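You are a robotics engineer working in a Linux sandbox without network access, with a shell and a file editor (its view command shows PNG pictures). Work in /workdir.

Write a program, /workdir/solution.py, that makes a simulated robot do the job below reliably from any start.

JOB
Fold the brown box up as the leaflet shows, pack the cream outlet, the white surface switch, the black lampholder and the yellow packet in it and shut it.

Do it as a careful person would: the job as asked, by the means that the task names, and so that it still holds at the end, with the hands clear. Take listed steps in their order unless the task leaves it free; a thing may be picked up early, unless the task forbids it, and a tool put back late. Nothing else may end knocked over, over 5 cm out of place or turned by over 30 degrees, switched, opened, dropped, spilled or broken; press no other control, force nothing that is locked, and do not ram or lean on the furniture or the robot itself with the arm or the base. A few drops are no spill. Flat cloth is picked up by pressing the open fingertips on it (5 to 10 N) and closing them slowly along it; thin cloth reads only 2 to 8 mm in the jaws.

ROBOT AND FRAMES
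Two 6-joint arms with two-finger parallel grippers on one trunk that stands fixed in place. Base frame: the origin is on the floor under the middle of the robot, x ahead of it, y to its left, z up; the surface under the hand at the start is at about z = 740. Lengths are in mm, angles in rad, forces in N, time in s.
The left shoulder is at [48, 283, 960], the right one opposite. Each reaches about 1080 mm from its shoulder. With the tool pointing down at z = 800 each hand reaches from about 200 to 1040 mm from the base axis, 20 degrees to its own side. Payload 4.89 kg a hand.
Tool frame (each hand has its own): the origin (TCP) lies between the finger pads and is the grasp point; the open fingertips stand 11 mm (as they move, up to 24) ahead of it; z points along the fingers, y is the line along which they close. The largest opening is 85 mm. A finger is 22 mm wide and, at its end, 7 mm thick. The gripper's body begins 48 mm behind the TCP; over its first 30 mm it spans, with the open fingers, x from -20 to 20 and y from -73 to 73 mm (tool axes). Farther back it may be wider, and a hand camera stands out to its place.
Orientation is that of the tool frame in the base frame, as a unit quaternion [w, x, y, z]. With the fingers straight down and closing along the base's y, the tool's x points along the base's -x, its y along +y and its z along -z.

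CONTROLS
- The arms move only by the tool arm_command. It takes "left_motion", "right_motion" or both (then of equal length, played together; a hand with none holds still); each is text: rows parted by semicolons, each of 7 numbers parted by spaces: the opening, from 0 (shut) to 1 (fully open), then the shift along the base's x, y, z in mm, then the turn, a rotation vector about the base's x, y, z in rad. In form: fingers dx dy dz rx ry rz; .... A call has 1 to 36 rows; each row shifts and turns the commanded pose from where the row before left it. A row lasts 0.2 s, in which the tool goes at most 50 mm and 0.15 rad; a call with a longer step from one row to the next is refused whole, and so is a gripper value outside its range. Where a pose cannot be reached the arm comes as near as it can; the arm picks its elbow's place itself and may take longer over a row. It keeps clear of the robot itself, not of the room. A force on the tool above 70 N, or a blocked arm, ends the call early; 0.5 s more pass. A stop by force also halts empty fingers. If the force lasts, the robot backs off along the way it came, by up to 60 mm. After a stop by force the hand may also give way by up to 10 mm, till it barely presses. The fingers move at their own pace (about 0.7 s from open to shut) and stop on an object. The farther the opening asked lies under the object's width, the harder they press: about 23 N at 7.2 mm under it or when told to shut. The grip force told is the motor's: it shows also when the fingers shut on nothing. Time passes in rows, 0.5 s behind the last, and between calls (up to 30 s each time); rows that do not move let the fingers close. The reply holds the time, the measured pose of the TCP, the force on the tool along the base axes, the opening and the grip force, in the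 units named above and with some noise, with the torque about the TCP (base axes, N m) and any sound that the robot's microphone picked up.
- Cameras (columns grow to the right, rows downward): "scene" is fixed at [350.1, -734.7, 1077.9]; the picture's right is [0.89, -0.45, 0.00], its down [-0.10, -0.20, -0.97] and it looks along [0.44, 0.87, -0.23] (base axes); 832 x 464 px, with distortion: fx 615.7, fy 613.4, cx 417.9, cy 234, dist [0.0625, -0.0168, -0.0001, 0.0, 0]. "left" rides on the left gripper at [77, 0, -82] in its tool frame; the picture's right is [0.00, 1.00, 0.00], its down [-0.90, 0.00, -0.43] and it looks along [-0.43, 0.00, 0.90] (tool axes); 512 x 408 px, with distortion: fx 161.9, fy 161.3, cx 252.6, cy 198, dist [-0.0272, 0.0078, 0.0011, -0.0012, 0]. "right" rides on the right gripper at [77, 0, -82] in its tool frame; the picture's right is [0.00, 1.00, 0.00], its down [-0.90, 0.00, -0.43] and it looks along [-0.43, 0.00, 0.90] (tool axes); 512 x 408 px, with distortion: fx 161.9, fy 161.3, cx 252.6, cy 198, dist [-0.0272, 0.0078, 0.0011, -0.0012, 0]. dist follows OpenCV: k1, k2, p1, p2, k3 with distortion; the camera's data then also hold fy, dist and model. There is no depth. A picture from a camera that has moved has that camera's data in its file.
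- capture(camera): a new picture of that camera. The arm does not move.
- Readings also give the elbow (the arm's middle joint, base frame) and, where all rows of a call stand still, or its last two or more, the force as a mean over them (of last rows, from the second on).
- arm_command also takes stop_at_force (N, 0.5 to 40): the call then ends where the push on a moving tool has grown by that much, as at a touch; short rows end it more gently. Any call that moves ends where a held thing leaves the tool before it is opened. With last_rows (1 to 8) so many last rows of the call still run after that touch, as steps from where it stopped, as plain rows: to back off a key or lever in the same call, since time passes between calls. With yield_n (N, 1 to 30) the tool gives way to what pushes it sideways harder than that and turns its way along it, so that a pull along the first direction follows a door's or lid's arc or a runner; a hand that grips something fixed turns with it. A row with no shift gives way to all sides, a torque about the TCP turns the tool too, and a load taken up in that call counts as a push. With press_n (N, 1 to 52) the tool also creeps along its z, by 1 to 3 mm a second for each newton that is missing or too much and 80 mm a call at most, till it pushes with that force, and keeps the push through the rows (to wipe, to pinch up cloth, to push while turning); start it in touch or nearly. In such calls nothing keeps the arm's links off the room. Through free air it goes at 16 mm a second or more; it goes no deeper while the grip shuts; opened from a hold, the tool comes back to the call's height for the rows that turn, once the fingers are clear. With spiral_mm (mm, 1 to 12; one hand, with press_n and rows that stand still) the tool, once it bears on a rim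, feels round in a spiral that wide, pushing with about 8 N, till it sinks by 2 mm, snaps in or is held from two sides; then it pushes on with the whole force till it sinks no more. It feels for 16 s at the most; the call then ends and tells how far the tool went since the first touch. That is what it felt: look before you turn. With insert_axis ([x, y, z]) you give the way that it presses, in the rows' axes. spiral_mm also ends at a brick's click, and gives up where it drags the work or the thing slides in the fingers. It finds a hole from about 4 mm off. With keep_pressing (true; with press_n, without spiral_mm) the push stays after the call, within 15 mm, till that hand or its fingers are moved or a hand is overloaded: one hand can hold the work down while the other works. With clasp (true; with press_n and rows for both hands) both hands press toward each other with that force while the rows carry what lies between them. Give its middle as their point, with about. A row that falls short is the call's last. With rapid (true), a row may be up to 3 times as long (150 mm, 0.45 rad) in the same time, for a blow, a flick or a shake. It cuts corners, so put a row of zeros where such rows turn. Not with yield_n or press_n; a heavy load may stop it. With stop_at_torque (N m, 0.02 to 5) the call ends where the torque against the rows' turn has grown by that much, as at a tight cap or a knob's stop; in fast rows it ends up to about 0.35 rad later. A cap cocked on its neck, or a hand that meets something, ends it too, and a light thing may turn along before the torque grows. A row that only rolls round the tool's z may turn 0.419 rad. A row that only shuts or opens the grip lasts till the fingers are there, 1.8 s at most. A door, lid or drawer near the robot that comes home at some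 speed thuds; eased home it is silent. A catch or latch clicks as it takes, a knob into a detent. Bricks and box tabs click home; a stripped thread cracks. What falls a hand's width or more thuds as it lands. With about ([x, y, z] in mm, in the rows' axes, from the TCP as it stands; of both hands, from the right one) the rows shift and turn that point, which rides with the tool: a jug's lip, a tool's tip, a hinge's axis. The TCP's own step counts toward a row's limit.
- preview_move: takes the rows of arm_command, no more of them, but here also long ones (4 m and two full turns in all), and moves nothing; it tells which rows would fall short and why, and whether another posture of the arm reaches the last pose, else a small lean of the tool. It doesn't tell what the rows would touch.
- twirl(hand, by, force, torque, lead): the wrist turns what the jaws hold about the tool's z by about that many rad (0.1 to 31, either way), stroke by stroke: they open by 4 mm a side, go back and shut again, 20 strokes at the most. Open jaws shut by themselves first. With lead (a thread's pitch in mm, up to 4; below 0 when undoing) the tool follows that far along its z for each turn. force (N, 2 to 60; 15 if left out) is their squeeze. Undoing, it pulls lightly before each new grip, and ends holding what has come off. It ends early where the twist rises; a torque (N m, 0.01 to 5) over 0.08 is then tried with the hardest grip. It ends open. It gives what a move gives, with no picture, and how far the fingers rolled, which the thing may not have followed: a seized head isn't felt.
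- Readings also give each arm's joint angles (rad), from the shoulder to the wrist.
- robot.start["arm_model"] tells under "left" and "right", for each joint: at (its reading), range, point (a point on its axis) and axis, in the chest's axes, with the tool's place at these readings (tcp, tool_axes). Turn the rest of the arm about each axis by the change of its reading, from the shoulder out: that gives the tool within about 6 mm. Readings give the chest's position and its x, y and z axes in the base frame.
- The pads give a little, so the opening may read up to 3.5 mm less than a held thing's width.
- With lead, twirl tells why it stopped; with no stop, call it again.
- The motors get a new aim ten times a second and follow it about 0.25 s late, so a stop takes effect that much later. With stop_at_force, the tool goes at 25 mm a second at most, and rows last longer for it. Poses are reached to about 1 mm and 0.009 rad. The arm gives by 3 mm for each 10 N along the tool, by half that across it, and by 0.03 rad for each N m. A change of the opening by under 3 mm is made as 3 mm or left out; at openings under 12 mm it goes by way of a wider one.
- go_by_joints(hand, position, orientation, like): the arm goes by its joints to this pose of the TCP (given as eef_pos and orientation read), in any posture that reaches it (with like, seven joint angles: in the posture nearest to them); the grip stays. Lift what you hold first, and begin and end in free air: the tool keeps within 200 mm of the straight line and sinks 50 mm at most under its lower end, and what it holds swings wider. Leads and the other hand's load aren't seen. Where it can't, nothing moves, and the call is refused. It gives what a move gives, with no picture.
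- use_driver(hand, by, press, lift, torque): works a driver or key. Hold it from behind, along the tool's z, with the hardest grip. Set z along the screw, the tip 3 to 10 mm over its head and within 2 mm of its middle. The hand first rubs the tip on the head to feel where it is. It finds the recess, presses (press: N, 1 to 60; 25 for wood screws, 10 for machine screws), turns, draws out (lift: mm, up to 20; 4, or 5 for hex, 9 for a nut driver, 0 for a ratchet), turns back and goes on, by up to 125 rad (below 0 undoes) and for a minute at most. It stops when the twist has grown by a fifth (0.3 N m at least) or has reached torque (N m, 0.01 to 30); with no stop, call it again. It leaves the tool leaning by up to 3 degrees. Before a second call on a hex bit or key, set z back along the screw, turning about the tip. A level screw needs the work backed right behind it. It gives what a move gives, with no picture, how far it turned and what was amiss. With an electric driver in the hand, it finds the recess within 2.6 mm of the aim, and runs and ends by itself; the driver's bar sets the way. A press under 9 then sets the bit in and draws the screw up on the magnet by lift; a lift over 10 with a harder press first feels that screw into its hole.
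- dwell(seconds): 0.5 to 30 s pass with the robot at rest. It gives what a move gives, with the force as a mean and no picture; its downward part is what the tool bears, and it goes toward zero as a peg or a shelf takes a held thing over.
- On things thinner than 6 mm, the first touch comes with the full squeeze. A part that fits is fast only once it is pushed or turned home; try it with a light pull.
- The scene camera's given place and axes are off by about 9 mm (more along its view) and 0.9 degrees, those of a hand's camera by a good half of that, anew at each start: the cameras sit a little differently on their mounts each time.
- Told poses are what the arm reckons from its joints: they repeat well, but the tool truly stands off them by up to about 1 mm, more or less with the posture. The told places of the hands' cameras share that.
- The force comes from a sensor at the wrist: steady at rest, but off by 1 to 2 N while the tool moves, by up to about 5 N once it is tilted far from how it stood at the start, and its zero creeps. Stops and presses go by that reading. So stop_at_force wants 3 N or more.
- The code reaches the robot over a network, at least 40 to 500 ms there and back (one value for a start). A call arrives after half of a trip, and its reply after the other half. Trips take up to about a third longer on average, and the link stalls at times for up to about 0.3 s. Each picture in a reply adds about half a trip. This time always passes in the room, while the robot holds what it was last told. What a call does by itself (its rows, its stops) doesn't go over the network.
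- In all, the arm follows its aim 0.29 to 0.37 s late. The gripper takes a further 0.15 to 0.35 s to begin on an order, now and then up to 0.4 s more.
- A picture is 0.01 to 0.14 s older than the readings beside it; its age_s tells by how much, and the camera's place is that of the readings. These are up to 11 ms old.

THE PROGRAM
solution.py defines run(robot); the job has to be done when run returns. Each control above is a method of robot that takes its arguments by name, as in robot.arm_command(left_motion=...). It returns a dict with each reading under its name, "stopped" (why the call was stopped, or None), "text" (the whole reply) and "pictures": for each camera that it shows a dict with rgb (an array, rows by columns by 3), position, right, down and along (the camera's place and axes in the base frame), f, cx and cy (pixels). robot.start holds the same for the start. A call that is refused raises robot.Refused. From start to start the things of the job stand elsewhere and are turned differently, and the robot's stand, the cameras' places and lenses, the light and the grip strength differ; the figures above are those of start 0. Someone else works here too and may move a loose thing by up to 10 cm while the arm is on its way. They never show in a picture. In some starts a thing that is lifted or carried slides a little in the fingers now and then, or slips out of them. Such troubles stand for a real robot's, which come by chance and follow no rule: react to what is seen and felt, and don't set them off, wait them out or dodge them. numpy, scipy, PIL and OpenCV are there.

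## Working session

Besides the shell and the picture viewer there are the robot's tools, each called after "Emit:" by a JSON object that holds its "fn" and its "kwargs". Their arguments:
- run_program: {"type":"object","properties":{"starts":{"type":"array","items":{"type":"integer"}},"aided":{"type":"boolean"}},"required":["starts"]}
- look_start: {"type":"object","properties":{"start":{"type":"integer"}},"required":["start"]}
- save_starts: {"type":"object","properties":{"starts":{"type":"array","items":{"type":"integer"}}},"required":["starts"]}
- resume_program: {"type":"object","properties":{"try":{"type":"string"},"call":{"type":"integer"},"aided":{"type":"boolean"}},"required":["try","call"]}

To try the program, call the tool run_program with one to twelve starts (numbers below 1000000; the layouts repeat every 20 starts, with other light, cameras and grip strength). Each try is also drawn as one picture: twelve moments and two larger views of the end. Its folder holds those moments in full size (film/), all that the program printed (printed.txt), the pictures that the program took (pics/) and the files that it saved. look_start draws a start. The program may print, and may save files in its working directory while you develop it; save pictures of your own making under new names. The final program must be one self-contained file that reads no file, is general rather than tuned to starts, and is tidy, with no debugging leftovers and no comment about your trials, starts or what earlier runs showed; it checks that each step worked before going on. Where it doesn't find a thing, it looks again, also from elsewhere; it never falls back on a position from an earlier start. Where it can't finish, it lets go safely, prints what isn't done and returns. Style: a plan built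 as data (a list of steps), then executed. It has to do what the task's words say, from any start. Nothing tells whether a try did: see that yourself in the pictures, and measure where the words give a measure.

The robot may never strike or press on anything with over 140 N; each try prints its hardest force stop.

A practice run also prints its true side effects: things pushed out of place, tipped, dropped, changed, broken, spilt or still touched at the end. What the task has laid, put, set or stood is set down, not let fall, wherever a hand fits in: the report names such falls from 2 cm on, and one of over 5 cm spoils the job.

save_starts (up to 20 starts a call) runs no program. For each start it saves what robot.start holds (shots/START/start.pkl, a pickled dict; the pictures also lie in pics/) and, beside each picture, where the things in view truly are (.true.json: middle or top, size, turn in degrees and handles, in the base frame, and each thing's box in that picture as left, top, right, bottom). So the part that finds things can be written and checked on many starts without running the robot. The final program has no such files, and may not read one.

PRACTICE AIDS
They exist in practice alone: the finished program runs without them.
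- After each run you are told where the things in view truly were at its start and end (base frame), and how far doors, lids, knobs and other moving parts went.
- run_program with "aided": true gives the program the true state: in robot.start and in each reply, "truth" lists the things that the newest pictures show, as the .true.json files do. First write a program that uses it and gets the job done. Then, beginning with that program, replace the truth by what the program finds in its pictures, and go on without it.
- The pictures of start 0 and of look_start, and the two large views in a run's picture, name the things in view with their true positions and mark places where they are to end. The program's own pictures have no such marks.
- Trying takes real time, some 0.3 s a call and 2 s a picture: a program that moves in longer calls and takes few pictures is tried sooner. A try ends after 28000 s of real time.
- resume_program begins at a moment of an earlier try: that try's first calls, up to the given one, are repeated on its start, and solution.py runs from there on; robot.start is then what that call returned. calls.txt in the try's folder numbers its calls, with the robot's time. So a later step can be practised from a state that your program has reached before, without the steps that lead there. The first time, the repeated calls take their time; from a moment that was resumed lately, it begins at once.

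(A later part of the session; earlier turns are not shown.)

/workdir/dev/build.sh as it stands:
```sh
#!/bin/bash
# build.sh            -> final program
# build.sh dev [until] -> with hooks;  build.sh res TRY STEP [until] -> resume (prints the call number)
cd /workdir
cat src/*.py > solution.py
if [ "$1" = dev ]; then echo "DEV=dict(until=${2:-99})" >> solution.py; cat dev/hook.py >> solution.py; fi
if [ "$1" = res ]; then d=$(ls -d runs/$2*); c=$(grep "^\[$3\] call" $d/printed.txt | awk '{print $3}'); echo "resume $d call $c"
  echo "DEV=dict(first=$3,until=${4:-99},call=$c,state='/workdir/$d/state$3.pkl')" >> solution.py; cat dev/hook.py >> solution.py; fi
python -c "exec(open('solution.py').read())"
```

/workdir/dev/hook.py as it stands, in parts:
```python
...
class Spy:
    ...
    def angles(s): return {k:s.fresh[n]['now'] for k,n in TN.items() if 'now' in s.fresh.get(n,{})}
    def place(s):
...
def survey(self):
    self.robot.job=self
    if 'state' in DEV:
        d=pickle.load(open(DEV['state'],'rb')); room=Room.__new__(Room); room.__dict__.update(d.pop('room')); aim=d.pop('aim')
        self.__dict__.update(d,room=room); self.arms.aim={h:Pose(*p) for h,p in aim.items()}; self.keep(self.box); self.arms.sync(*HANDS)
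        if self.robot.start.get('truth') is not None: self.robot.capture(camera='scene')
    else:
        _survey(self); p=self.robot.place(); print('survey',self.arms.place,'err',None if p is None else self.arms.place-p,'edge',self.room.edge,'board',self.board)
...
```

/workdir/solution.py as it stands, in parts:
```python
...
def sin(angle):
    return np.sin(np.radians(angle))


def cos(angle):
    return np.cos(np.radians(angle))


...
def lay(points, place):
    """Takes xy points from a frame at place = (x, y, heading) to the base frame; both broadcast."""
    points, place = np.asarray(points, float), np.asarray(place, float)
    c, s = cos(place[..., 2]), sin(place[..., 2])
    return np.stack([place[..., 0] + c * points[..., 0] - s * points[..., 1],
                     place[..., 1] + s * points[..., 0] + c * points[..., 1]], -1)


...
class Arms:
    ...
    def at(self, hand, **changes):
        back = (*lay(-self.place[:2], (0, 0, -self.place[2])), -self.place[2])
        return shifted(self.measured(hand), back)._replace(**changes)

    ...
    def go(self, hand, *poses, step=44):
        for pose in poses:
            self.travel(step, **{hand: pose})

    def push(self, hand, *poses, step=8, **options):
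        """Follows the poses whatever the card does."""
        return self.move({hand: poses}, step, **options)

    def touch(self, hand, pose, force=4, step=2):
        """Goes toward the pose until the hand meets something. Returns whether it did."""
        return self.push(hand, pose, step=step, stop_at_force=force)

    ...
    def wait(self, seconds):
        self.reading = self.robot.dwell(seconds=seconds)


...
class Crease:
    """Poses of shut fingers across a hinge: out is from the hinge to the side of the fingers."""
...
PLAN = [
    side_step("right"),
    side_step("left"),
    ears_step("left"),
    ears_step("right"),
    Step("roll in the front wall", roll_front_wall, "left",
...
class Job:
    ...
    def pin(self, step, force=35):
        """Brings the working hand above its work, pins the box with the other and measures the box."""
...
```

Emit:
{"fn": "run_program", "kwargs": {"starts": [0,9,16,11], "aided": true}}

```text
start 0: the program ran to its end; ended at 1034 s after 504 calls; force stops 0; side effects: none; picture: runs/043_start0/film.png
truly, at the start (base frame, mm): brown box middle [719.0, 238.0, 741.0], turned -98.0 degrees; cream outlet middle [730.0, -35.0, 765.0], turned -90.0 degrees; brown box inside top [721.0, 238.0, 743.0], turned -98.0 degrees; white surface switch middle [730.0, -127.0, 763.0], turned -90.0 degrees; black lampholder middle [625.0, -35.0, 766.0], turned -90.0 degrees; yellow packet middle [625.0, -127.0, 761.0], turned -90.0 degrees; small black board middle [680.0, -80.0, 745.0], turned -90.0 degrees; brown box inner wall middle [559.0, 262.0, 741.0], turned to -0.0 degrees (shut 90.0, open 0.0); card box leaflet middle [946.0, -180.0, 873.0], turned -88.0 degrees; brown box wall top middle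 [586.0, 258.0, 741.0], turned to -0.0 degrees (shut 90.0, open 0.0); brown box front wall middle [614.0, 254.0, 741.0], turned to -0.0 degrees (shut 90.0, open 0.0); brown box right front ear middle [596.0, 139.0, 741.0], turned to -0.0 degrees (shut 90.0, open 0.0); brown box left front ear middle [630.0, 368.0, 741.0], turned to -0.0 degrees (shut 90.0, open 0.0); white face plate middle [790.0, -495.0, 757.0], turned -90.0 degrees; brown box right side middle [702.0, 123.0, 741.0], turned to 0.0 degrees (shut 90.0, open 0.0); brown box left side middle [736.0, 353.0, 741.0], turned to 0.0 degrees (shut 90.0, open 0.0)
truly, at the end (base frame, mm): brown box middle [614.0, 224.0, 742.0], turned -96.0 degrees; cream outlet middle [730.0, -35.0, 765.0], turned -90.0 degrees; brown box inside top [616.0, 224.0, 743.0], turned -96.0 degrees; white surface switch middle [730.0, -127.0, 763.0], turned -90.0 degrees; black lampholder middle [625.0, -35.0, 766.0], turned -90.0 degrees; yellow packet middle [625.0, -127.0, 761.0], turned -90.0 degrees; brown box right back ear middle [685.0, 151.0, 766.0], turned to 88.4 degrees (shut 90.0, open 0.0); brown box left back ear middle [700.0, 279.0, 766.0], turned to 87.3 degrees (shut 90.0, open 0.0); brown box left lid wing middle [835.0, 306.0, 742.0], turned to 1.3 degrees (shut 90.0, open 0.0); brown box right lid wing middle [812.0, 96.0, 742.0], turned to 0.3 degrees (shut 90.0, open 0.0); brown box back wall middle [720.0, 212.0, 742.0], turned to -0.0 degrees (shut 90.0, open 0.0); brown box right side middle [604.0, 133.0, 766.0], turned to 89.1 degrees (shut 90.0, open 0.0); brown box left side middle [624.0, 315.0, 766.0], turned to 89.1 degrees (shut 90.0, open 0.0); brown box lid middle [820.0, 201.0, 741.0],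 turned to 0.0 degrees (shut 90.0, open 0.0); brown box lid flap middle [903.0, 192.0, 760.0], turned to 68.5 degrees (shut 90.0, open 0.0); brown box wall top middle [536.0, 232.0, 791.0], turned to 89.2 degrees (shut 90.0, open 0.0)
truly, parts that move: brown box inner wall turns from 90 (shut) to 0 (open) degrees: -0 at the start, -0 to 109.1 on the way, 90 at the end; brown box wall top turns from 90 (shut) to 0 (open) degrees: -0 at the start, -0.2 to 97.7 on the way, 89.2 at the end; brown box front wall turns from 90 (shut) to 0 (open) degrees: -0 at the start, -0 to 90.6 on the way, 89.4 at the end; brown box right front ear turns from 90 (shut) to 0 (open) degrees: -0 at the start, -2 to 154.1 on the way, 89.6 at the end; brown box left front ear turns from 90 (shut) to 0 (open) degrees: -0 at the start, -1.9 to 154.3 on the way, 89.6 at the end; brown box right side turns from 90 (shut) to 0 (open) degrees: 0 at the start, 0 to 135.3 on the way, 89.1 at the end; brown box left side turns from 90 (shut) to 0 (open) degrees: 0 at the start, 0 to 135.3 on the way, 89.1 at the end; brown box back wall turns from 90 (shut) to 0 (open) degrees: -0 at the start, -0.1 to -0 on the way, -0 at the end
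0s margin 34
  36 at [718.7 239.4  -8.2] moved [-0.3  1.1  0. ] err [-0.3  1.6  0.5]  c0.001 0s
  57 at [720.4 238.5  -8.2] moved [ 1.7 -0.9  0. ] err [0.4 0.3 0.2] Rs81/80 c0.000 1s
done: raise the right side
[1] call 58 117s margin 25
  89 at [722.  238.6  -8.1] moved [ 1.9  0.2 -0.1] err [ 0.5  0.2 -0.1] Ls80/80 c0.001 1s
done: raise the left side
[2] call 90 184s margin -19
  101 at [596.1 241.8  -7.9] moved [20.4  3.2  2.3] err [0.1 0.4 0.1]  c0.000 0s
  111 at [590.9 239.1  -8.6] moved [2.6 0.8 1.6] err [-0.6 -0.1  0.5]  c0.000 0s
  149 at [592.9 240.9  -8.8] moved [ 1.1  1.8 -0.2] err [0.5 0.3 0.3] Lf89/87 Lb89/88 c0.000 2s
done: turn in the left ears
[3] call 150 309s margin 17
  188 at [593.9 240.8  -8.8] moved [ 0.9 -0.7  0.1] err [0.5 0.4 0.3] Rf88/87 Rb90/88 c0.000 2s
done: turn in the right ears
[4] call 189 390s margin 18
  238 at [592.3 241.4  -7.9] moved [-1.1  0.8  1.1] err [-0.7 -1.   0.1] Rs89/81 Ls89/81 F23/25 T81/57 I13/36 c0.000 4s
roll in the front wall: the fingers slip off the edge
  265 at [593.7 242.4  -7.8] moved [ 1.1 -0.3  0.4] err [ 0.5 -0.2  0.2] Rs89/81 Ls89/81 F25/25 T67/57 I25/36 c0.000 4s
  291> heard: click, click
  303 at [593.1 244.1  -7.4] moved [0.4 1.  0.6] err [-0.8  0.1  0.2] F91/89 T39/89 I145/90 c0.000 4s
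done: roll in the front wall
[5] call 304 650s margin 16
raise the back wall: the fingers slip off the edge
  331 at [593.1 245.1  -7.3] moved [-0.9  0.6  0.2] err [-1.   0.1  0.4] B-2/-0 lid2 c0.000 2s
done: raise the back wall
[6] call 332 702s margin -0
  343 at [592.  240.9  -8.3] moved [3.4 4.6 2. ] err [0.2 0.7 0.1]  c0.000 0s
  374 at [595.9 239.4  -7.7] moved [ 1.6 -1.   0.6] err [-0.2 -0.1  0.3] fl69/69 c0.000 1s
done: fold the flap
[7] call 375 789s margin 2
fold the left wing: the fingers slip off the edge
  402 at [601.9 239.7  -8. ] moved [ 3.5 -0.1 -0.1] err [-0.2 -0.1  0.1] Lw-0/0 c0.000 1s
  413 at [591.9 220.8  -5.1] moved [ 4.2  7.5 -0.4] err [ 0.5  0.2 -0. ]  c0.000 0s
fold the left wing: the fingers slip off the edge
  440 at [596.7 221.7  -5.5] moved [ 3.9  0.6 -0.2] err [ 0.  -0.4  0.4] Lw-0/0 c0.000 1s
  471 at [604.  223.3  -6. ] moved [ 5.   0.6 -0.3] err [-0.  -0.6  0.2] Lw-1/0 c0.000 1s
  502 at [614.1 223.4  -6. ] moved [ 6.1 -0.9  0.1] err [ 0.1 -0.5  0.2] Lw1/1 c0.000 1s
stopped: it does not work
not done: fold the left wing, fold the right wing, stand the lid up, pack the cream outlet, pack the white surface switch, pack the black lampholder, pack the yellow packet, shut the lid

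start 9: the program ran to its end; ended at 424 s after 207 calls; force stops 0; side effects: none; picture: runs/043_start9/film.png
truly, at the start (base frame, mm): brown box middle [683.0, 150.0, 741.0], turned -120.0 degrees; cream outlet middle [712.0, -235.0, 765.0], turned 168.0 degrees; brown box inside top [685.0, 150.0, 743.0], turned -120.0 degrees; white surface switch middle [622.0, -216.0, 763.0], turned 168.0 degrees; black lampholder middle [734.0, -133.0, 766.0], turned 168.0 degrees; yellow packet middle [644.0, -113.0, 761.0], turned 168.0 degrees; brown box front wall middle [591.0, 203.0, 741.0], turned to -0.0 degrees (shut 90.0, open 0.0); brown box left front ear middle [648.0, 305.0, 741.0], turned to -0.0 degrees (shut 90.0, open 0.0); brown box wall top middle [567.0, 217.0, 741.0], turned to -0.0 degrees (shut 90.0, open 0.0); brown box inner wall middle [543.0, 231.0, 741.0], turned to -0.0 degrees (shut 90.0, open 0.0); brown box left side middle [741.0, 251.0, 741.0], turned to 0.0 degrees (shut 90.0, open 0.0); small black board middle [678.0, -177.0, 745.0], turned 168.0 degrees; brown box right front ear middle [532.0, 104.0, 741.0], turned to -0.0 degrees (shut 90.0, open 0.0); brown box right side middle [625.0, 50.0, 741.0], turned to 0.0 degrees (shut 90.0, open 0.0); brown box left back ear middle [833.0, 198.0, 741.0], turned to 0.0 degrees (shut 90.0, open 0.0); brown box back wall middle [776.0, 97.0, 741.0], turned to -0.0 degrees (shut 90.0, open 0.0)
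truly, at the end (base frame, mm): brown box middle [689.0, 156.0, 742.0], turned -119.0 degrees; cream outlet middle [712.0, -235.0, 765.0], turned 168.0 degrees; brown box inside top [691.0, 155.0, 743.0], turned -119.0 degrees; white surface switch middle [622.0, -216.0, 763.0], turned 168.0 degrees; black lampholder middle [734.0, -133.0, 766.0], turned 168.0 degrees; yellow packet middle [644.0, -113.0, 761.0], turned 168.0 degrees; brown box right side middle [642.0, 72.0, 766.0], turned to 78.9 degrees (shut 90.0, open 0.0); brown box right front ear middle [548.0, 124.0, 766.0], turned to 0.0 degrees (shut 90.0, open 0.0); brown box right back ear middle [734.0, 20.0, 766.0], turned to 0.0 degrees (shut 90.0, open 0.0); brown box left side middle [746.0, 257.0, 742.0], turned to 0.0 degrees (shut 90.0, open 0.0); brown box left front ear middle [652.0, 310.0, 742.0], turned to 0.0 degrees (shut 90.0, open 0.0); brown box left back ear middle [838.0, 205.0, 742.0], turned to 0.0 degrees (shut 90.0, open 0.0); brown box front wall middle [596.0, 208.0, 742.0], turned to 0.0 degrees (shut 90.0, open 0.0); brown box back wall middle [782.0, 104.0, 742.0], turned to 0.0 degrees (shut 90.0, open 0.0); brown box wall top middle [572.0, 221.0, 742.0], turned to -0.0 degrees (shut 90.0, open 0.0); brown box inner wall middle [548.0, 235.0, 742.0], turned to -0.0 degrees (shut 90.0, open 0.0)
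truly, parts that move: brown box front wall turns from 90 (shut) to 0 (open) degrees: -0 at the start, -0 to -0 on the way, 0 at the end; brown box left front ear turns from 90 (shut) to 0 (open) degrees: -0 at the start, -0 to -0 on the way, 0 at the end; brown box wall top turns from 90 (shut) to 0 (open) degrees: -0 at the start, -0 to -0 on the way, -0 at the end; brown box inner wall turns from 90 (shut) to 0 (open) degrees: -0 at the start, -0 to -0 on the way, -0 at the end; brown box left side turns from 90 (shut) to 0 (open) degrees: 0 at the start, 0 to 0.1 on the way, 0 at the end; brown box right front ear turns from 90 (shut) to 0 (open) degrees: -0 at the start, -0 to -0 on the way, 0 at the end; brown box right side turns from 90 (shut) to 0 (open) degrees: 0 at the start, 0 to 133.1 on the way, 78.9 at the end; brown box left back ear turns from 90 (shut) to 0 (open) degrees: 0 at the start, 0 to 0 on the way, 0 at the end
survey [682.8 150.5 -29.9] err [-0.2  0.5  0.1] edge 427 board [ 677.  -176.   -10.8]
[0] call 27 55s margin 6
  57 at [684.4 151.5 -29.8] moved [ 0.9  1.5 -0. ] err [-0.6  0.2  0.1] Rs-0/0 c0.000 1s
  88 at [685.9 152.1 -29.7] moved [0.8 1.  0. ] err [-0.4  0.1  0.2] Rs80/79 c0.000 1s
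done: raise the right side
[1] call 89 191s margin 7
raise the left side: the fingers slip off the edge
  116 at [686.7 152.9 -29.6] moved [0.4 0.8 0. ] err [-0.2  0.3  0.4] Ls-0/0 c0.000 1s
  147 at [687.6 153.9 -29.6] moved [ 0.9  1.3 -0.2] err [-0.3  0.3  0.3] Ls-0/0 c0.000 1s
  178 at [688.5 155.1 -29.3] moved [0.9 1.2 0.2] err [-0.5  0.1 -0.1] Ls-0/0 c0.000 1s
raise the left side: the fingers slip off the edge
  205 at [688.9 156.1 -29.1] moved [0.4 1.2 0.1] err [-0.2  0.1  0.2] Ls0/0 c0.000 1s
stopped: it does not work
not done: raise the left side, turn in the left ears, turn in the right ears, roll in the front wall, raise the back wall, fold the flap, fold the left wing, fold the right wing, stand the lid up, pack the cream outlet, pack the white surface switch, pack the black lampholder, pack the yellow packet, shut the lid

start 16: the program ran to its end; ended at 298 s after 152 calls; force stops 0; side effects: none; picture: runs/043_start16/film.png
truly, at the start (base frame, mm): brown box middle [526.0, 266.0, 741.0], turned -98.0 degrees; cream outlet middle [453.0, -52.0, 765.0], turned 86.0 degrees; brown box inside top [528.0, 266.0, 743.0], turned -98.0 degrees; white surface switch middle [459.0, 39.0, 763.0], turned 86.0 degrees; black lampholder middle [557.0, -60.0, 766.0], turned 86.0 degrees; yellow packet middle [564.0, 32.0, 761.0], turned 86.0 degrees; card box leaflet middle [753.0, -126.0, 873.0], turned -96.0 degrees; brown box left side middle [543.0, 381.0, 741.0], turned to 0.0 degrees (shut 90.0, open 0.0); small black board middle [506.0, -11.0, 745.0], turned 86.0 degrees; brown box left back ear middle [647.0, 365.0, 741.0], turned to 0.0 degrees (shut 90.0, open 0.0); brown box left front ear middle [436.0, 396.0, 741.0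], turned to -0.0 degrees (shut 90.0, open 0.0); brown box back wall middle [631.0, 251.0, 741.0], turned to -0.0 degrees (shut 90.0, open 0.0); brown box left lid wing middle [749.0, 340.0, 741.0], turned to 0.0 degrees (shut 90.0, open 0.0); white face plate middle [590.0, -445.0, 757.0], turned -90.0 degrees; brown box front wall middle [421.0, 281.0, 741.0], turned to -0.0 degrees (shut 90.0, open 0.0); blue work t-shirt middle [823.0, 574.0, 790.0], its own corners (two of the hem, then the upper outer ends) [[922.0, 531.0, 746.0], [890.0, 549.0, 745.0], [921.0, 614.0, 774.0], [920.0, 599.0, 748.0]], the middle of its top edge [765.0, 596.0, 822.0], 12% lying open
truly, at the end (base frame, mm): brown box middle [529.0, 269.0, 742.0], turned -98.0 degrees; cream outlet middle [453.0, -52.0, 765.0], turned 86.0 degrees; brown box inside top [530.0, 269.0, 743.0], turned -98.0 degrees; white surface switch middle [459.0, 39.0, 763.0], turned 86.0 degrees; black lampholder middle [557.0, -60.0, 766.0], turned 86.0 degrees; yellow packet middle [564.0, 32.0, 761.0], turned 86.0 degrees; brown box right side middle [512.0, 154.0, 742.0], turned to 0.0 degrees (shut 90.0, open 0.0); brown box left side middle [545.0, 384.0, 742.0], turned to 0.0 degrees (shut 90.0, open 0.0); brown box right front ear middle [406.0, 169.0, 742.0], turned to 0.0 degrees (shut 90.0, open 0.0); brown box left front ear middle [439.0, 399.0, 742.0], turned to 0.0 degrees (shut 90.0, open 0.0); brown box left back ear middle [650.0, 369.0, 742.0], turned to 0.0 degrees (shut 90.0, open 0.0); brown box right back ear middle [617.0, 139.0, 742.0], turned to 0.0 degrees (shut 90.0, open 0.0); brown box front wall middle [423.0, 284.0, 742.0], turned to 0.0 degrees (shut 90.0, open 0.0); brown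 box back wall middle [634.0, 254.0, 742.0], turned to -0.0 degrees (shut 90.0, open 0.0); brown box wall top middle [396.0, 288.0, 742.0], turned to -0.0 degrees (shut 90.0, open 0.0); brown box inner wall middle [369.0, 291.0, 742.0], turned to -0.0 degrees (shut 90.0, open 0.0)
truly, parts that move: brown box left side turns from 90 (shut) to 0 (open) degrees: 0 at the start, 0 to 0 on the way, 0 at the end; brown box left back ear turns from 90 (shut) to 0 (open) degrees: 0 at the start, 0 to 0 on the way, 0 at the end; brown box left front ear turns from 90 (shut) to 0 (open) degrees: -0 at the start, -0 to -0 on the way, 0 at the end; brown box back wall turns from 90 (shut) to 0 (open) degrees: -0 at the start, -0 to -0 on the way, -0 at the end; brown box left lid wing turns from 90 (shut) to 0 (open) degrees: 0 at the start, 0 to 0 on the way, 0 at the end; brown box front wall turns from 90 (shut) to 0 (open) degrees: -0 at the start, -0 to -0 on the way, 0 at the end; brown box wall top turns from 90 (shut) to 0 (open) degrees: -0 at the start, -0 to -0 on the way, -0 at the end; brown box lid turns from 90 (shut) to 0 (open) degrees: -0 at the start, -0 to -0 on the way, -0 at the end
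survey [526.2 266.1  -8.3] err [ 0.2  0.4 -0.3] edge 275 board [508.  -10.  -94.4]
[0] call 27 48s margin 6
  57 at [526.7 266.6  -8.3] moved [ 0.4  0.4 -0.1] err [ 0.3  0.2 -0.3] Rs-0/0 c0.000 1s
  88 at [527.5 267.1  -8.2] moved [ 0.6  0.8 -0. ] err [ 0.4  0.1 -0.2] Rs-0/0 c0.000 1s
  119 at [528.2 267.8  -8.2] moved [ 0.5  0.8 -0.1] err [ 0.2  0.2 -0.1] Rs-0/0 c0.000 1s
  150 at [529.  268.8  -8.1] moved [0.8 1.1 0. ] err [-0.   0.2 -0.1] Rs-0/0 c0.000 1s
stopped: it does not work
not done: raise the right side, raise the left side, turn in the left ears, turn in the right ears, roll in the front wall, raise the back wall, fold the flap, fold the left wing, fold the right wing, stand the lid up, pack the cream outlet, pack the white surface switch, pack the black lampholder, pack the yellow packet, shut the lid

start 11: the program ran to its end; ended at 1104 s after 541 calls; force stops 0; side effects: none; picture: runs/043_start11/film.png
truly, at the start (base frame, mm): brown box middle [685.0, 244.0, 741.0], turned 30.0 degrees; cream outlet middle [532.0, -76.0, 765.0], turned 8.0 degrees; brown box inside top [684.0, 245.0, 743.0], turned 30.0 degrees; white surface switch middle [624.0, -64.0, 763.0], turned 8.0 degrees; black lampholder middle [546.0, -180.0, 766.0], turned 8.0 degrees; yellow packet middle [637.0, -168.0, 761.0], turned 8.0 degrees; brown box left side middle [584.0, 186.0, 741.0], turned to 0.0 degrees (shut 90.0, open 0.0); brown box left back ear middle [532.0, 278.0, 741.0], turned to 0.0 degrees (shut 90.0, open 0.0); brown box back wall middle [632.0, 336.0, 741.0], turned to -0.0 degrees (shut 90.0, open 0.0); white face plate middle [740.0, -495.0, 757.0], turned -90.0 degrees; brown box left front ear middle [638.0, 93.0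, 741.0], turned to -0.0 degrees (shut 90.0, open 0.0); brown box left lid wing middle [488.0, 373.0, 741.0], turned to 0.0 degrees (shut 90.0, open 0.0); brown box front wall middle [738.0, 152.0, 741.0], turned to -0.0 degrees (shut 90.0, open 0.0); brown box lid middle [582.0, 423.0, 741.0], turned to -0.0 degrees (shut 90.0, open 0.0); card box leaflet middle [919.0, -188.0, 873.0], turned -108.0 degrees; brown box wall top middle [752.0, 127.0, 741.0], turned to -0.0 degrees (shut 90.0, open 0.0)
truly, at the end (base frame, mm): brown box middle [571.0, 214.0, 742.0], turned -8.0 degrees; cream outlet middle [532.0, -76.0, 765.0], turned 8.0 degrees; brown box inside top [572.0, 216.0, 743.0], turned -8.0 degrees; white surface switch middle [624.0, -64.0, 763.0], turned 8.0 degrees; black lampholder middle [546.0, -180.0, 766.0], turned 8.0 degrees; yellow packet middle [637.0, -168.0, 761.0], turned 8.0 degrees; brown box left side middle [456.0, 231.0, 742.0], turned to 0.0 degrees (shut 90.0, open 0.0); brown box right side middle [686.0, 198.0, 742.0], turned to 0.0 degrees (shut 90.0, open 0.0); brown box right front ear middle [671.0, 92.0, 742.0], turned to 0.0 degrees (shut 90.0, open 0.0); brown box left front ear middle [441.0, 124.0, 742.0], turned to 0.0 degrees (shut 90.0, open 0.0); brown box left back ear middle [471.0, 335.0, 742.0], turned to 0.0 degrees (shut 90.0, open 0.0); brown box right back ear middle [701.0, 303.0, 742.0], turned to 0.0 degrees (shut 90.0, open 0.0); brown box front wall middle [556.0, 109.0, 742.0], turned to 0.0 degrees (shut 90.0, open 0.0); brown box back wall middle [586.0, 320.0, 742.0], turned to 0.0 degrees (shut 90.0, open 0.0); brown box wall top middle [552.0, 82.0, 742.0], turned to -0.0 degrees (shut 90.0, open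 0.0); brown box inner wall middle [548.0, 54.0, 742.0], turned to -0.0 degrees (shut 90.0, open 0.0)
truly, parts that move: brown box left side turns from 90 (shut) to 0 (open) degrees: 0 at the start, 0 to 0 on the way, 0 at the end; brown box left back ear turns from 90 (shut) to 0 (open) degrees: 0 at the start, 0 to 0 on the way, 0 at the end; brown box back wall turns from 90 (shut) to 0 (open) degrees: -0 at the start, -0 to -0 on the way, 0 at the end; brown box left front ear turns from 90 (shut) to 0 (open) degrees: -0 at the start, -0 to -0 on the way, 0 at the end; brown box left lid wing turns from 90 (shut) to 0 (open) degrees: 0 at the start, 0 to 0 on the way, 0 at the end; brown box front wall turns from 90 (shut) to 0 (open) degrees: -0 at the start, -0 to -0 on the way, 0 at the end; brown box lid turns from 90 (shut) to 0 (open) degrees: -0 at the start, -0 to -0 on the way, -0 at the end; brown box wall top turns from 90 (shut) to 0 (open) degrees: -0 at the start, -0 to -0 on the way, -0 at the end
6.3] moved [-0.1 -0.  22.3] err [-0.5  0.9 -0.1]  c0.000 0s
  324 at [572.9 221.6  86.2] moved [ 0.1  0.  22.3] err [-0.5  0.7 -0.1]  c0.000 0s
  334 at [573.  221.5  86.2] moved [ 0.  -0.  22.3] err [-0.4  0.7  0.2]  c0.000 0s
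  344 at [573.1 221.5  86.1] moved [ 0.1 -0.1 22.2] err [-0.3  0.8  0.1]  c0.000 0s
  354 at [573.4 221.4  86. ] moved [ 0.3 -0.1 22.2] err [-0.   0.8  0. ]  c0.000 0s
  364 at [573.3 221.   85.9] moved [18.4 20.7 52.9] err [-0.1  0.6 -0.1]  c0.000 0s
  374 at [572.7 220.8  85.9] moved [17.9 20.7 52.9] err [-0.3  0.4 -0.1]  c0.000 0s
  384 at [573.3 221.6  85.4] moved [ 0.6  0.8 21.8] err [-0.1  1.  -0.2]  c0.000 0s
  394 at [574.6 220.   84.9] moved [ 1.3 31.4 43.7] err [-0.4  0.8  0. ]  c0.000 0s
  404 at [574.3 219.9  84.8] moved [19.3 20.3 52.8] err [-0.3  0.9 -0.1]  c0.000 0s
raise the right side: the box does not slide to where there is room
  411 at [574.  219.7  84.8] moved [-0.2 -0.2 -0. ] err [-0.6  0.7 -0.1] Rs-0/0 c0.001 1s
  422 at [575.6 218.6  84.3] moved [ 1.6 31.9 46.2] err [-0.4  0.6  0.1]  c0.000 0s
  432 at [574.4 217.7  83.9] moved [17.8 18.  53. ] err [0.2 0.4 0.1]  c0.000 0s
  442 at [574.2 218.   83.9] moved [14.  14.9 55.5] err [-0.6  1.   0.1]  c0.000 0s
  452 at [574.2 217.7  83.8] moved [14.1 14.5 55.5] err [-0.4  0.7  0. ]  c0.000 0s
  462 at [573.7 217.3  83.5] moved [13.5 14.2 55.2] err [-0.3  0.4 -0.3]  c0.000 0s
  472 at [573.5 216.9  83.2] moved [13.6 14.  55.4] err [-0.1  0.9  0.1]  c0.000 0s
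  482 at [573.6 216.9  83.1] moved [13.8 14.2 55.7] err [-0.   0.8  0. ]  c0.000 0s
  492 at [573.4 216.6  83. ] moved [13.6 13.9 55.6] err [-0.   0.6 -0. ]  c0.000 0s
  502 at [572.7 216.2  82.6] moved [13.  13.6 55.4] err [-0.1  0.8 -0.1]  c0.000 0s
  512 at [572.5 215.8  82.5] moved [13.1 13.4 55.8] err [-0.2  0.7 -0.2]  c0.000 0s
  522 at [571.7 215.5  82.2] moved [12.4 13.3 55.7] err [-0.3  0.4 -0.1]  c0.000 0s
  532 at [571.1 215.1  81.9] moved [12.1 13.1 55.8] err [-0.3  0.9 -0.1]  c0.000 0s
raise the right side: the box does not slide to where there is room
  539 at [571.  214.7  81.8] moved [-0.1 -0.4 -0. ] err [-0.4  0.5 -0.1] Rs-0/0 c0.002 1s
stopped: it does not work
not done: raise the right side, raise the left side, turn in the left ears, turn in the right ears, roll in the front wall, raise the back wall, fold the flap, fold the left wing, fold the right wing, stand the lid up, pack the cream outlet, pack the white surface switch, pack the black lampholder, pack the yellow packet, shut the lid
```

```bash
cd /workdir; for s in 0 9 16; do echo == $s; grep -B1 -A2 -h "press_n insert_axis [lr](" runs/043_start$s/trace.txt | grep -v "^--" | grep -v " at \[" | awk '{$2="";print}' | sed 's/stop_at_force/T/; s/press_n insert_axis/P/' | cut -c1-100 | grep -v "w8[0-9]" | head -60; done
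```

```text
== 0
39  T r(1,-160,-0.1 r90 l0,0 w0) f[1,0,2] STOP
40  P r(1,-153,0.0 r90 l0,1 w0) f[-2,-12,4]
41  P r(1,-149,18.1 r90 l-0,0 w0) f[2,-11,-1] Rs22
42  r(-1,-157,19.9 r90 l0,-1 w0) f[0,0,0] Rs5
43  r(-0,-158,1.2 r90 l0,-0 w0) f[0,0,0]
71  T l(0,159,-0.2 r-90 l0,0 w0) f[1,0,1] STOP
72  P l(0,153,0.1 r-90 l0,-1 w0) f[0,12,0]
73  P l(-0,145,19.6 r-90 l-0,1 w0) f[0,0,0] Ls4
74  l(0,158,19.8 r-90 l0,0 w0) f[0,0,0]
75  l(-0,158,1.4 r-90 l0,0 w0) f[0,0,0]
202  T l(-203,18,-5.4 r0 l-0,-0 w0) f[1,0,0]
203  P l(-195,19,-6.4 r0 l0,-0 w0) f[-1,1,1]
204  P l(-183,18,41.8 r0 l0,-0 w0) f[-3,1,-1] F19 T9 I8
205  l(-194,19,42.3 r-0 l-0,-0 w0) f[1,0,0] F2
206  l(-200,17,-5.1 r0 l-0,0 w0) f[1,0,1]
227  T l(-77,30,51.4 r-90 l-0,0 w0) f[1,1,2] F26 T75 I47 STOP
228  P l(-76,28,29.3 r-90 l-0,0 w0) f[1,-6,3] F8 T89 I54 Lf85
229  l(-77,29,129.0 r-90 l-0,0 w0) f[0,0,0] F25 T57 I36
230  r(46,-29,91.0 r135 l0,-0 w29) f[0,0,0] STOP
251  T l(-203,18,-4.5 r0 l0,0 w0) f[0,0,1]
252  P l(-196,18,-5.2 r0 l0,0 w0) f[0,0,0]
253  P l(-154,18,44.2 r0 l0,0 w0) f[0,0,1]
254  l(-165,19,43.9 r-0 l0,0 w0) f[1,0,0]
255  l(-201,17,-4.7 r0 l-0,0 w0) f[1,0,1]
291>  click, click
292  P l(-76,30,51.5 r-90 l-0,-0 w0) f[-2,0,28] F90 T89 I90
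293  l(-77,30,118.0 r-90 l0,-0 w0) f[0,0,0]
294  l(-76,30,130.5 r-90 l-0,-0 w0) f[0,0,0]
317  T l(343,46,1.0 r0 l-4,0 w0) f[0,0,2] STOP
318  P l(342,46,1.0 r0 l-4,0 w0) f[1,0,1]
319  P l(301,45,34.0 r0 l-3,1 w0) f[0,0,1]
320  l(313,45,34.0 r-0 l-0,-0 w0) f[0,0,1]
321  l(347,45,2.7 r-0 l-4,0 w0) f[0,0,0]
356  T l(344,35,0.9 r0 l-5,0 w0) f[0,0,1] STOP
357  P l(336,35,1.5 r-0 l-5,0 w0) f[5,-1,1]
358  P l(329,35,17.7 r0 l-3,0 w0) f[0,-1,0] fl6
359  l(341,35,17.3 r0 l-4,0 w0) f[0,0,0]
360  l(340,35,2.5 r0 l-4,0 w0) f[0,0,1]
388  T l(226,147,-0.1 r-90 l0,0 w0) f[0,0,1] STOP
389  P l(227,140,0.3 r-90 l0,-1 w0) f[2,11,0]
390  P l(224,124,16.5 r-90 l-0,1 w0) f[0,0,1]
391  l(225,137,16.2 r-90 l0,0 w0) f[0,-1,1]
392  l(225,145,2.2 r-90 l-0,-0 w0) f[0,0,1]
426  T l(226,148,0.0 r-90 l-0,0 w0) f[1,-1,2] STOP
427  P l(227,140,0.4 r-90 l-0,-1 w0) f[2,13,1]
428  P l(224,128,15.9 r-90 l0,1 w0) f[0,0,0]
429  l(225,140,16.1 r-90 l0,0 w0) f[0,0,0]
430  l(225,144,1.9 r-90 l-0,-0 w0) f[1,0,1]
453  T l(226,147,-0.2 r-90 l-0,0 w0) f[0,0,2] STOP
454  P l(227,140,0.5 r-90 l-0,-1 w0) f[3,13,1]
455  P l(224,130,16.6 r-90 l0,1 w0) f[1,0,0]
456  l(225,142,16.6 r-90 l-0,0 w0) f[0,-1,1]
457  l(225,144,1.4 r-90 l-0,0 w0) f[1,0,1]
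484  T l(226,147,-0.1 r-90 l-0,-0 w0) f[0,1,2] STOP
485  P l(227,140,0.2 r-90 l-0,-1 w0) f[1,13,1]
486  P l(225,130,16.5 r-90 l0,1 w0) f[0,0,0]
487  l(225,142,16.0 r-90 l-0,0 w0) f[0,-1,1]
488  l(225,145,1.6 r-90 l-0,0 w0) f[0,0,1]
== 9
39  T r(1,-158,0.2 r90 l0,0 w0) f[0,-1,2] STOP
40  P r(1,-150,0.1 r90 l0,0 w0) f[0,-4,2]
41  P r(-0,-143,19.9 r90 l0,-0 w0) f[0,0,0]
42  r(0,-155,20.2 r90 l-0,-0 w0) f[0,0,0]
43  r(-0,-155,0.7 r90 l0,0 w0) f[0,0,0]
70  T r(0,-159,-0.2 r90 l0,0 w0) f[0,-1,2] STOP
71  P r(1,-150,-0.2 r90 l-0,-0 w0) f[1,-1,1]
72  P r(0,-142,19.7 r90 l-0,0 w0) f[0,-1,0] Rs3
73  r(-0,-155,19.7 r90 l-0,-0 w0) f[0,0,0]
74  r(0,-156,1.0 r90 l1,0 w0) f[1,0,0]
102  T l(1,160,0.0 r-90 l-0,0 w0) f[0,-1,2] STOP
103  P l(0,152,0.1 r-90 l-0,-1 w0) f[1,10,0]
104  P l(-0,139,19.4 r-90 l0,1 w0) f[0,1,0]
105  l(-0,151,19.5 r-90 l-0,0 w0) f[0,0,1]
106  l(0,158,1.3 r-90 l0,-1 w0) f[0,0,1]
129  T l(1,161,0.1 r-90 l-0,0 w0) f[0,0,2] STOP
130  P l(1,152,0.2 r-90 l-0,-0 w0) f[-1,5,1]
131  P l(-0,141,19.5 r-90 l0,0 w0) f[0,1,0]
132  l(0,153,20.0 r-90 l-0,-0 w0) f[0,0,1]
133  l(0,157,0.9 r-90 l0,-0 w0) f[0,1,1]
160  T l(1,161,-0.1 r-90 l-0,-0 w0) f[-1,0,2] STOP
161  P l(0,152,0.1 r-90 l-0,-0 w0) f[-2,6,0]
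162  P l(-0,141,20.0 r-90 l0,1 w0) f[-1,0,0]
163  l(0,153,19.7 r-90 l-0,-0 w0) f[0,0,0]
164  l(0,157,0.8 r-90 l-0,-0 w0) f[0,0,1]
191  T l(1,160,0.1 r-90 l-0,0 w0) f[0,-1,2] STOP
192  P l(1,152,0.3 r-90 l-0,-1 w0) f[0,11,0]
193  P l(-0,139,19.5 r-90 l0,1 w0) f[-1,0,1]
194  l(0,151,19.7 r-90 l0,1 w0) f[0,0,0]
195  l(-0,157,1.4 r-90 l0,-0 w0) f[0,0,1]
== 16
39  T r(-0,-160,0.1 r90 l-0,-0 w0) f[0,1,1] STOP
40  P r(0,-152,-0.1 r90 l-0,0 w0) f[-1,-7,2]
41  P r(-0,-143,19.1 r90 l0,-1 w0) f[0,0,0]
42  r(0,-155,19.3 r90 l0,0 w0) f[0,0,0]
43  r(0,-157,1.0 r90 l0,0 w0) f[-1,0,0]
70  T r(0,-159,0.0 r90 l0,0 w0) f[0,0,0] STOP
71  P r(-0,-152,-0.1 r90 l0,0 w0) f[0,-6,2]
72  P r(0,-144,20.0 r90 l-0,-0 w0) f[0,0,0]
73  r(-0,-155,19.5 r89 l-0,-0 w0) f[0,1,0]
74  r(0,-157,1.1 r90 l0,0 w0) f[0,0,0]
101  T r(1,-159,0.2 r90 l-0,0 w0) f[0,0,0] STOP
102  P r(2,-151,0.2 r90 l-0,1 w0) f[-1,-7,2]
103  P r(-0,-143,19.5 r90 l0,-0 w0) f[0,0,0]
104  r(0,-155,19.9 r90 l0,-0 w0) f[0,0,0]
105  r(-1,-156,1.4 r90 l-0,-0 w0) f[0,0,0]
132  T r(1,-158,-0.1 r90 l-0,0 w0) f[0,1,1] STOP
133  P r(1,-151,-0.1 r90 l-0,1 w0) f[-1,-8,2]
134  P r(0,-143,19.4 r90 l0,-0 w0) f[0,0,-1]
135  r(-0,-155,19.6 r90 l0,-0 w0) f[0,1,0]
136  r(-0,-157,1.2 r90 l0,0 w0) f[0,0,0]
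```

```bash
cd /workdir && sed -n 24,75p runs/043_start11/trace.txt | cut -c1-140
```

```text
35 75s  l(0,-0,94.0 r-0 l-0,-0 w85) f[0,0,0]  STOP
36 76s  l(1,-2,130.4 r0 l-0,1 w85) f[0,0,0]  
37 78s  l(40,0,169.8 r-0 l-0,0 w85) f[0,0,0]  
  38 at [608.8 238.3 103.6] moved [19.8 -6.  14.3] err [ 0.   0.8 -0.3]  c0.000 0s
39 79s  l(-0,-1,129.9 r-0 l0,-0 w85) f[1,0,0]  
40 81s  l(0,-0,65.2 r0 l-0,0 w85) f[0,0,0]  
41 84s stop_at_force l(0,0,12.7 r-0 l-0,-0 w85) f[0,0,0]  
42 86s stop_at_force l(0,0,2.8 r-0 l-0,-0 w85) f[0,0,1]  STOP
43 88s press_n insert_axis l(0,0,2.6 r-0 l-0,-0 w86) f[1,2,10]  
44 92s press_n l(1,-2,2.1 r0 l-0,1 w86) f[3,-2,8]  
45 94s  l(-1,0,126.0 r0 l-0,-0 w85) f[0,0,0]  
46 95s  l(1,-1,129.7 r0 l-0,0 w85) f[0,0,0]  
47 96s  l(40,-0,170.1 r1 l0,0 w85) f[0,0,0]  
  48 at [588.4 212.3  95.3] moved [12.6  7.1 18.8] err [0.2 0.7 0.2]  c0.000 0s
49 98s  l(0,-0,129.8 r-0 l0,0 w85) f[0,0,0]  
50 100s  l(0,1,65.0 r0 l0,0 w85) f[0,0,0]  
51 103s stop_at_force l(-0,-0,12.2 r-0 l-0,-0 w85) f[0,0,0]  
52 105s stop_at_force l(-0,-1,3.0 r-0 l0,0 w85) f[0,0,1]  STOP
53 107s press_n insert_axis l(-0,-1,2.8 r-0 l0,0 w86) f[1,2,8]  
54 109s press_n l(-2,-1,2.6 r-0 l0,-0 w86) f[-4,0,8]  
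55 110s  l(-0,-1,126.3 r-0 l0,-0 w85) f[0,0,0]  
56 112s  l(-1,-1,130.0 r-0 l0,0 w85) f[0,0,0]  
57 113s  l(40,0,170.1 r0 l0,-0 w85) f[0,0,0]  
  58 at [589.2 240.1  95.3] moved [ 0.8 -5.3 -0. ] err [0.  0.6 0.2]  c0.000 0s
59 114s  l(-0,-0,129.8 r0 l-0,-0 w85) f[0,0,0]  
60 116s  l(-1,0,65.2 r-0 l-0,0 w85) f[0,0,0]  
61 119s stop_at_force l(1,-0,12.2 r0 l-0,0 w85) f[0,0,0]  
62 121s stop_at_force l(1,-0,2.9 r0 l-0,0 w85) f[0,0,1]  STOP
63 123s press_n insert_axis l(1,-0,2.7 r0 l-0,0 w86) f[1,2,8]  
64 130s press_n l(1,-1,0.7 r0 l-0,-0 w87) f[2,0,9]  
65 131s  l(-0,-1,94.6 r0 l0,0 w85) f[0,0,-1]  STOP
66 132s  l(1,-1,130.3 r0 l-0,-0 w85) f[0,0,0]  
67 134s  l(40,0,169.8 r0 l0,-0 w85) f[0,0,0]  
  68 at [582.6 232.8  92.2] moved [17.8 21.3 46.7] err [-0.2  0.4 -0. ]  c0.000 0s
69 137s  l(-0,-0,129.9 r0 l-0,0 w85) f[0,0,0]  
70 138s  l(-1,-0,65.0 r0 l-0,0 w85) f[0,0,0]  
71 141s stop_at_force l(0,0,12.4 r0 l-0,0 w85) f[0,0,0]  
72 143s stop_at_force l(0,-0,2.9 r0 l-0,0 w85) f[0,0,1]  STOP
73 145s press_n insert_axis l(0,-0,2.7 r0 l-0,0 w86) f[1,2,10]  
74 152s press_n l(2,2,0.8 r0 l-0,-0 w88) f[3,3,11]  
75 154s  l(0,2,94.4 r-0 l0,-0 w85) f[1,0,0]  STOP
76 154s  l(2,3,129.9 r0 l-0,0 w85) f[0,0,0]  
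77 156s  l(40,-0,170.1 r0 l0,-0 w85) f[0,0,0]  
  78 at [581.7 231.2  91.7] moved [16.2 32.5 49.2] err [ 0.1  0.6 -0.1]  c0.000 0s
79 159s  l(0,0,129.9 r-0 l0,-0 w85) f[0,-1,0]  
80 160s  l(-0,0,65.3 r0 l-0,-0 w85) f[0,0,0]  
81 163s stop_at_force l(-0,0,12.4 r0 l0,-0 w85) f[0,0,0]  
82 165s stop_at_force l(-1,0,3.1 r0 l0,-0 w85) f[0,0,1]  STOP
83 167s press_n insert_axis l(-1,0,2.8 r0 l0,0 w86) f[0,2,8]  
84 174s press_n l(2,2,0.5 r1 l-0,0 w88) f[3,3,11]  
85 176s  l(0,1,94.3 r0 l-0,0 w85) f[0,0,0]  STOP
86 176s  l(1,2,130.0 r1 l0,0 w85) f[0,0,0]  
```

```bash
cd /workdir
cat > dev/x1.py <<'EOF'

def exp(job, step):
    arms, hand, S = job.arms, step.hand, job.robot
    (name, fold), = step.folds.items(); L=48.8
    c = Crease(job, step, name, L); job.pin(step); S.capture(camera=hand)
    def say():
        p=arms.at(hand); f=np.array(arms.reading[hand+'_ft_force'],float); f[:2]=lay(f[:2],(0,0,-arms.place[2]))
        S.capture(camera=hand); a=S.angles().get(name)
        return f"| y{p.y:.1f} z{p.z:.1f} l{p.lean_y:.1f} N{f[1]:.0f} V{f[2]:.1f} a{a} slip{p.z-L*sin(a):.1f} "
    for bite,dz,still,stp in [(5.5,0,0,5),(5.5,0,0,5),(5.5,0,4,5),(5.5,-2,4,5),(9,0,4,5),(9,-2,4,5),(9,-2,4,2),(12,-2,4,5),(9,1.5,4,5)]:
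        arms.go(hand,c(L+8,10)); arms.touch(hand,c(L+8,-4)); z=arms.at(hand).z
        W=lambda a,b,dz=0:c(L-b-L*(1-cos(a)),z+dz+L*sin(a))
        o=f"b{bite} dz{dz} s{still} st{stp} z0={z:.1f} "
        if still:
            arms.push(hand,W(0,-4,dz),W(0,bite,dz),step=3,still=still); o+=say()
            arms.push(hand,W(4,bite),W(8,bite),W(12,bite),step=stp,still=1); o+=say()
        else:
            arms.push(hand,W(0,-0.5),step=3,still=2)
            arms.push(hand,W(0,bite),W(0,bite),W(4,bite),W(8,bite),W(12,bite),step=stp,still=1); o+=say()
        arms.wait(2); o+=say()
        arms.push(hand,W(3,0),W(3,-8),step=5); print(o)
    raise SystemExit
PLAN[1]=PLAN[1]._replace(action=exp)
_r2=run
def run(robot):
    try: _r2(robot)
    except SystemExit: pass
EOF
sed -i 's/^        self.__dict__.update(d,room=room)/        self.__dict__.update(d,room=room)/' dev/hook.py; dev/build.sh res 041_start9 1 && cat dev/x1.py >> solution.py && echo "Room.step_margin=lambda *a:5" >> solution.py
```

```text
resume runs/041_start9 call 76
```

Emit:
{"fn": "resume_program", "kwargs": {"try": "041_start9", "call": 76, "aided": true}}

```text
start 9: the program ran to its end; ended at 323 s after 91 calls; force stops 0; side effects: set box is still touched; picture: runs/044_start9/film.png
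truly, at the start (base frame, mm): brown box middle [683.0, 150.0, 741.0], turned -120.0 degrees; cream outlet middle [712.0, -235.0, 765.0], turned 168.0 degrees; brown box inside top [685.0, 150.0, 743.0], turned -120.0 degrees; white surface switch middle [622.0, -216.0, 763.0], turned 168.0 degrees; black lampholder middle [734.0, -133.0, 766.0], turned 168.0 degrees; yellow packet middle [644.0, -113.0, 761.0], turned 168.0 degrees; brown box front wall middle [591.0, 203.0, 741.0], turned to -0.0 degrees (shut 90.0, open 0.0); brown box left front ear middle [648.0, 305.0, 741.0], turned to -0.0 degrees (shut 90.0, open 0.0); brown box wall top middle [567.0, 217.0, 741.0], turned to -0.0 degrees (shut 90.0, open 0.0); brown box inner wall middle [543.0, 231.0, 741.0], turned to -0.0 degrees (shut 90.0, open 0.0); brown box left side middle [741.0, 251.0, 741.0], turned to 0.0 degrees (shut 90.0, open 0.0); small black board middle [678.0, -177.0, 745.0], turned 168.0 degrees; brown box right front ear middle [532.0, 104.0, 741.0], turned to -0.0 degrees (shut 90.0, open 0.0); brown box right side middle [625.0, 50.0, 741.0], turned to 0.0 degrees (shut 90.0, open 0.0); brown box left back ear middle [833.0, 198.0, 741.0], turned to 0.0 degrees (shut 90.0, open 0.0); brown box back wall middle [776.0, 97.0, 741.0], turned to -0.0 degrees (shut 90.0, open 0.0)
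truly, at the end (base frame, mm): brown box middle [687.0, 151.0, 741.0], turned -120.0 degrees; cream outlet middle [712.0, -235.0, 765.0], turned 168.0 degrees; brown box inside top [688.0, 151.0, 743.0], turned -120.0 degrees; white surface switch middle [622.0, -216.0, 763.0], turned 168.0 degrees; black lampholder middle [734.0, -133.0, 766.0], turned 168.0 degrees; yellow packet middle [644.0, -113.0, 761.0], turned 168.0 degrees; brown box right side middle [639.0, 68.0, 766.0], turned to 78.6 degrees (shut 90.0, open 0.0); brown box left side middle [744.0, 252.0, 746.0], turned to 10.5 degrees (shut 90.0, open 0.0); brown box right front ear middle [546.0, 121.0, 766.0], turned to 0.0 degrees (shut 90.0, open 0.0); brown box right back ear middle [731.0, 15.0, 765.0], turned to 0.0 degrees (shut 90.0, open 0.0); brown box left back ear middle [836.0, 200.0, 746.0], turned to 0.0 degrees (shut 90.0, open 0.0); brown box left front ear middle [650.0, 305.0, 746.0], turned to 0.0 degrees (shut 90.0, open 0.0); brown box front wall middle [594.0, 204.0, 742.0], turned to 0.0 degrees (shut 90.0, open 0.0); brown box back wall middle [779.0, 99.0, 741.0], turned to 0.0 degrees (shut 90.0, open 0.0); brown box wall top middle [570.0, 218.0, 742.0], turned to -0.0 degrees (shut 90.0, open 0.0); brown box inner wall middle [546.0, 231.0, 742.0], turned to -0.0 degrees (shut 90.0, open 0.0)
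truly, parts that move: brown box front wall turns from 90 (shut) to 0 (open) degrees: -0 at the start, -0 to -0 on the way, 0 at the end; brown box left front ear turns from 90 (shut) to 0 (open) degrees: -0 at the start, -0 to -0 on the way, 0 at the end; brown box wall top turns from 90 (shut) to 0 (open) degrees: -0 at the start, -0 to -0 on the way, -0 at the end; brown box inner wall turns from 90 (shut) to 0 (open) degrees: -0 at the start, -0 to -0 on the way, -0 at the end; brown box left side turns from 90 (shut) to 0 (open) degrees: 0 at the start, 0 to 23.4 on the way, 10.5 at the end; brown box right front ear turns from 90 (shut) to 0 (open) degrees: -0 at the start, -0 to -0 on the way, 0 at the end; brown box right side turns from 90 (shut) to 0 (open) degrees: 0 at the start, 0 to 78.6 on the way, 78.6 at the end; brown box left back ear turns from 90 (shut) to 0 (open) degrees: 0 at the start, 0 to 0 on the way, 0 at the end
[1] call 78 185s margin 5
b5.5 dz0 s0 st5 z0=0.0 | y150.8 z10.6 l-0.9 N16 V-1.7 a12.4 slip0.1 | y150.7 z10.7 l-0.9 N16 V-1.7 a12.4 slip0.2 
b5.5 dz0 s0 st5 z0=-0.1 | y150.9 z11.0 l-1.0 N16 V-0.9 a13.9 slip-0.7 | y150.8 z11.1 l-1.0 N15 V-1.0 a13.9 slip-0.6 
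b5.5 dz0 s4 st5 z0=0.2 | y152.0 z0.5 l-0.8 N17 V0.1 a1.6 slip-0.9 | y150.6 z11.3 l-0.8 N16 V-0.6 a14.1 slip-0.6 | y150.5 z11.1 l-0.7 N15 V0.0 a13.9 slip-0.6 
b5.5 dz-2 s4 st5 z0=0.1 | y152.0 z0.2 l-1.0 N17 V3.6 a1.0 slip-0.6 | y150.7 z10.6 l-1.1 N17 V-0.3 a13.3 slip-0.6 | y150.6 z10.7 l-1.1 N16 V-0.6 a13.4 slip-0.6 
b9 dz0 s4 st5 z0=0.0 | y151.8 z1.2 l-1.4 N24 V-0.5 a2.4 slip-0.8 | y150.2 z11.6 l-1.4 N23 V0.4 a14.7 slip-0.8 | y150.0 z11.6 l-1.5 N23 V0.5 a14.8 slip-0.9 
b9 dz-2 s4 st5 z0=0.1 | y151.8 z0.2 l-1.5 N25 V2.2 a1.0 slip-0.6 | y150.0 z12.2 l-1.5 N24 V1.1 a15.1 slip-0.5 | y149.7 z12.5 l-1.3 N23 V1.5 a15.4 slip-0.5 
b9 dz-2 s4 st2 z0=0.0 | y151.7 z0.3 l-1.4 N24 V3.9 a3.6 slip-2.8 | y149.5 z12.2 l-1.3 N21 V0.7 a17.8 slip-2.7 | y149.4 z12.3 l-1.3 N20 V1.4 a17.9 slip-2.7 
b12 dz-2 s4 st5 z0=0.2 | y150.5 z0.6 l-1.5 N29 V2.2 a6.5 slip-4.9 | y147.7 z13.1 l-1.3 N23 V3.5 a22.7 slip-5.7 | y147.1 z14.1 l-1.4 N22 V4.3 a23.0 slip-5.0 
b9 dz1.5 s4 st5 z0=0.0 | y150.1 z3.9 l-0.9 N21 V2.1 a12.3 slip-6.5 | y147.5 z12.8 l-0.7 N17 V2.2 a23.3 slip-6.5 | y147.5 z12.9 l-0.7 N17 V2.5 a23.4 slip-6.5
```

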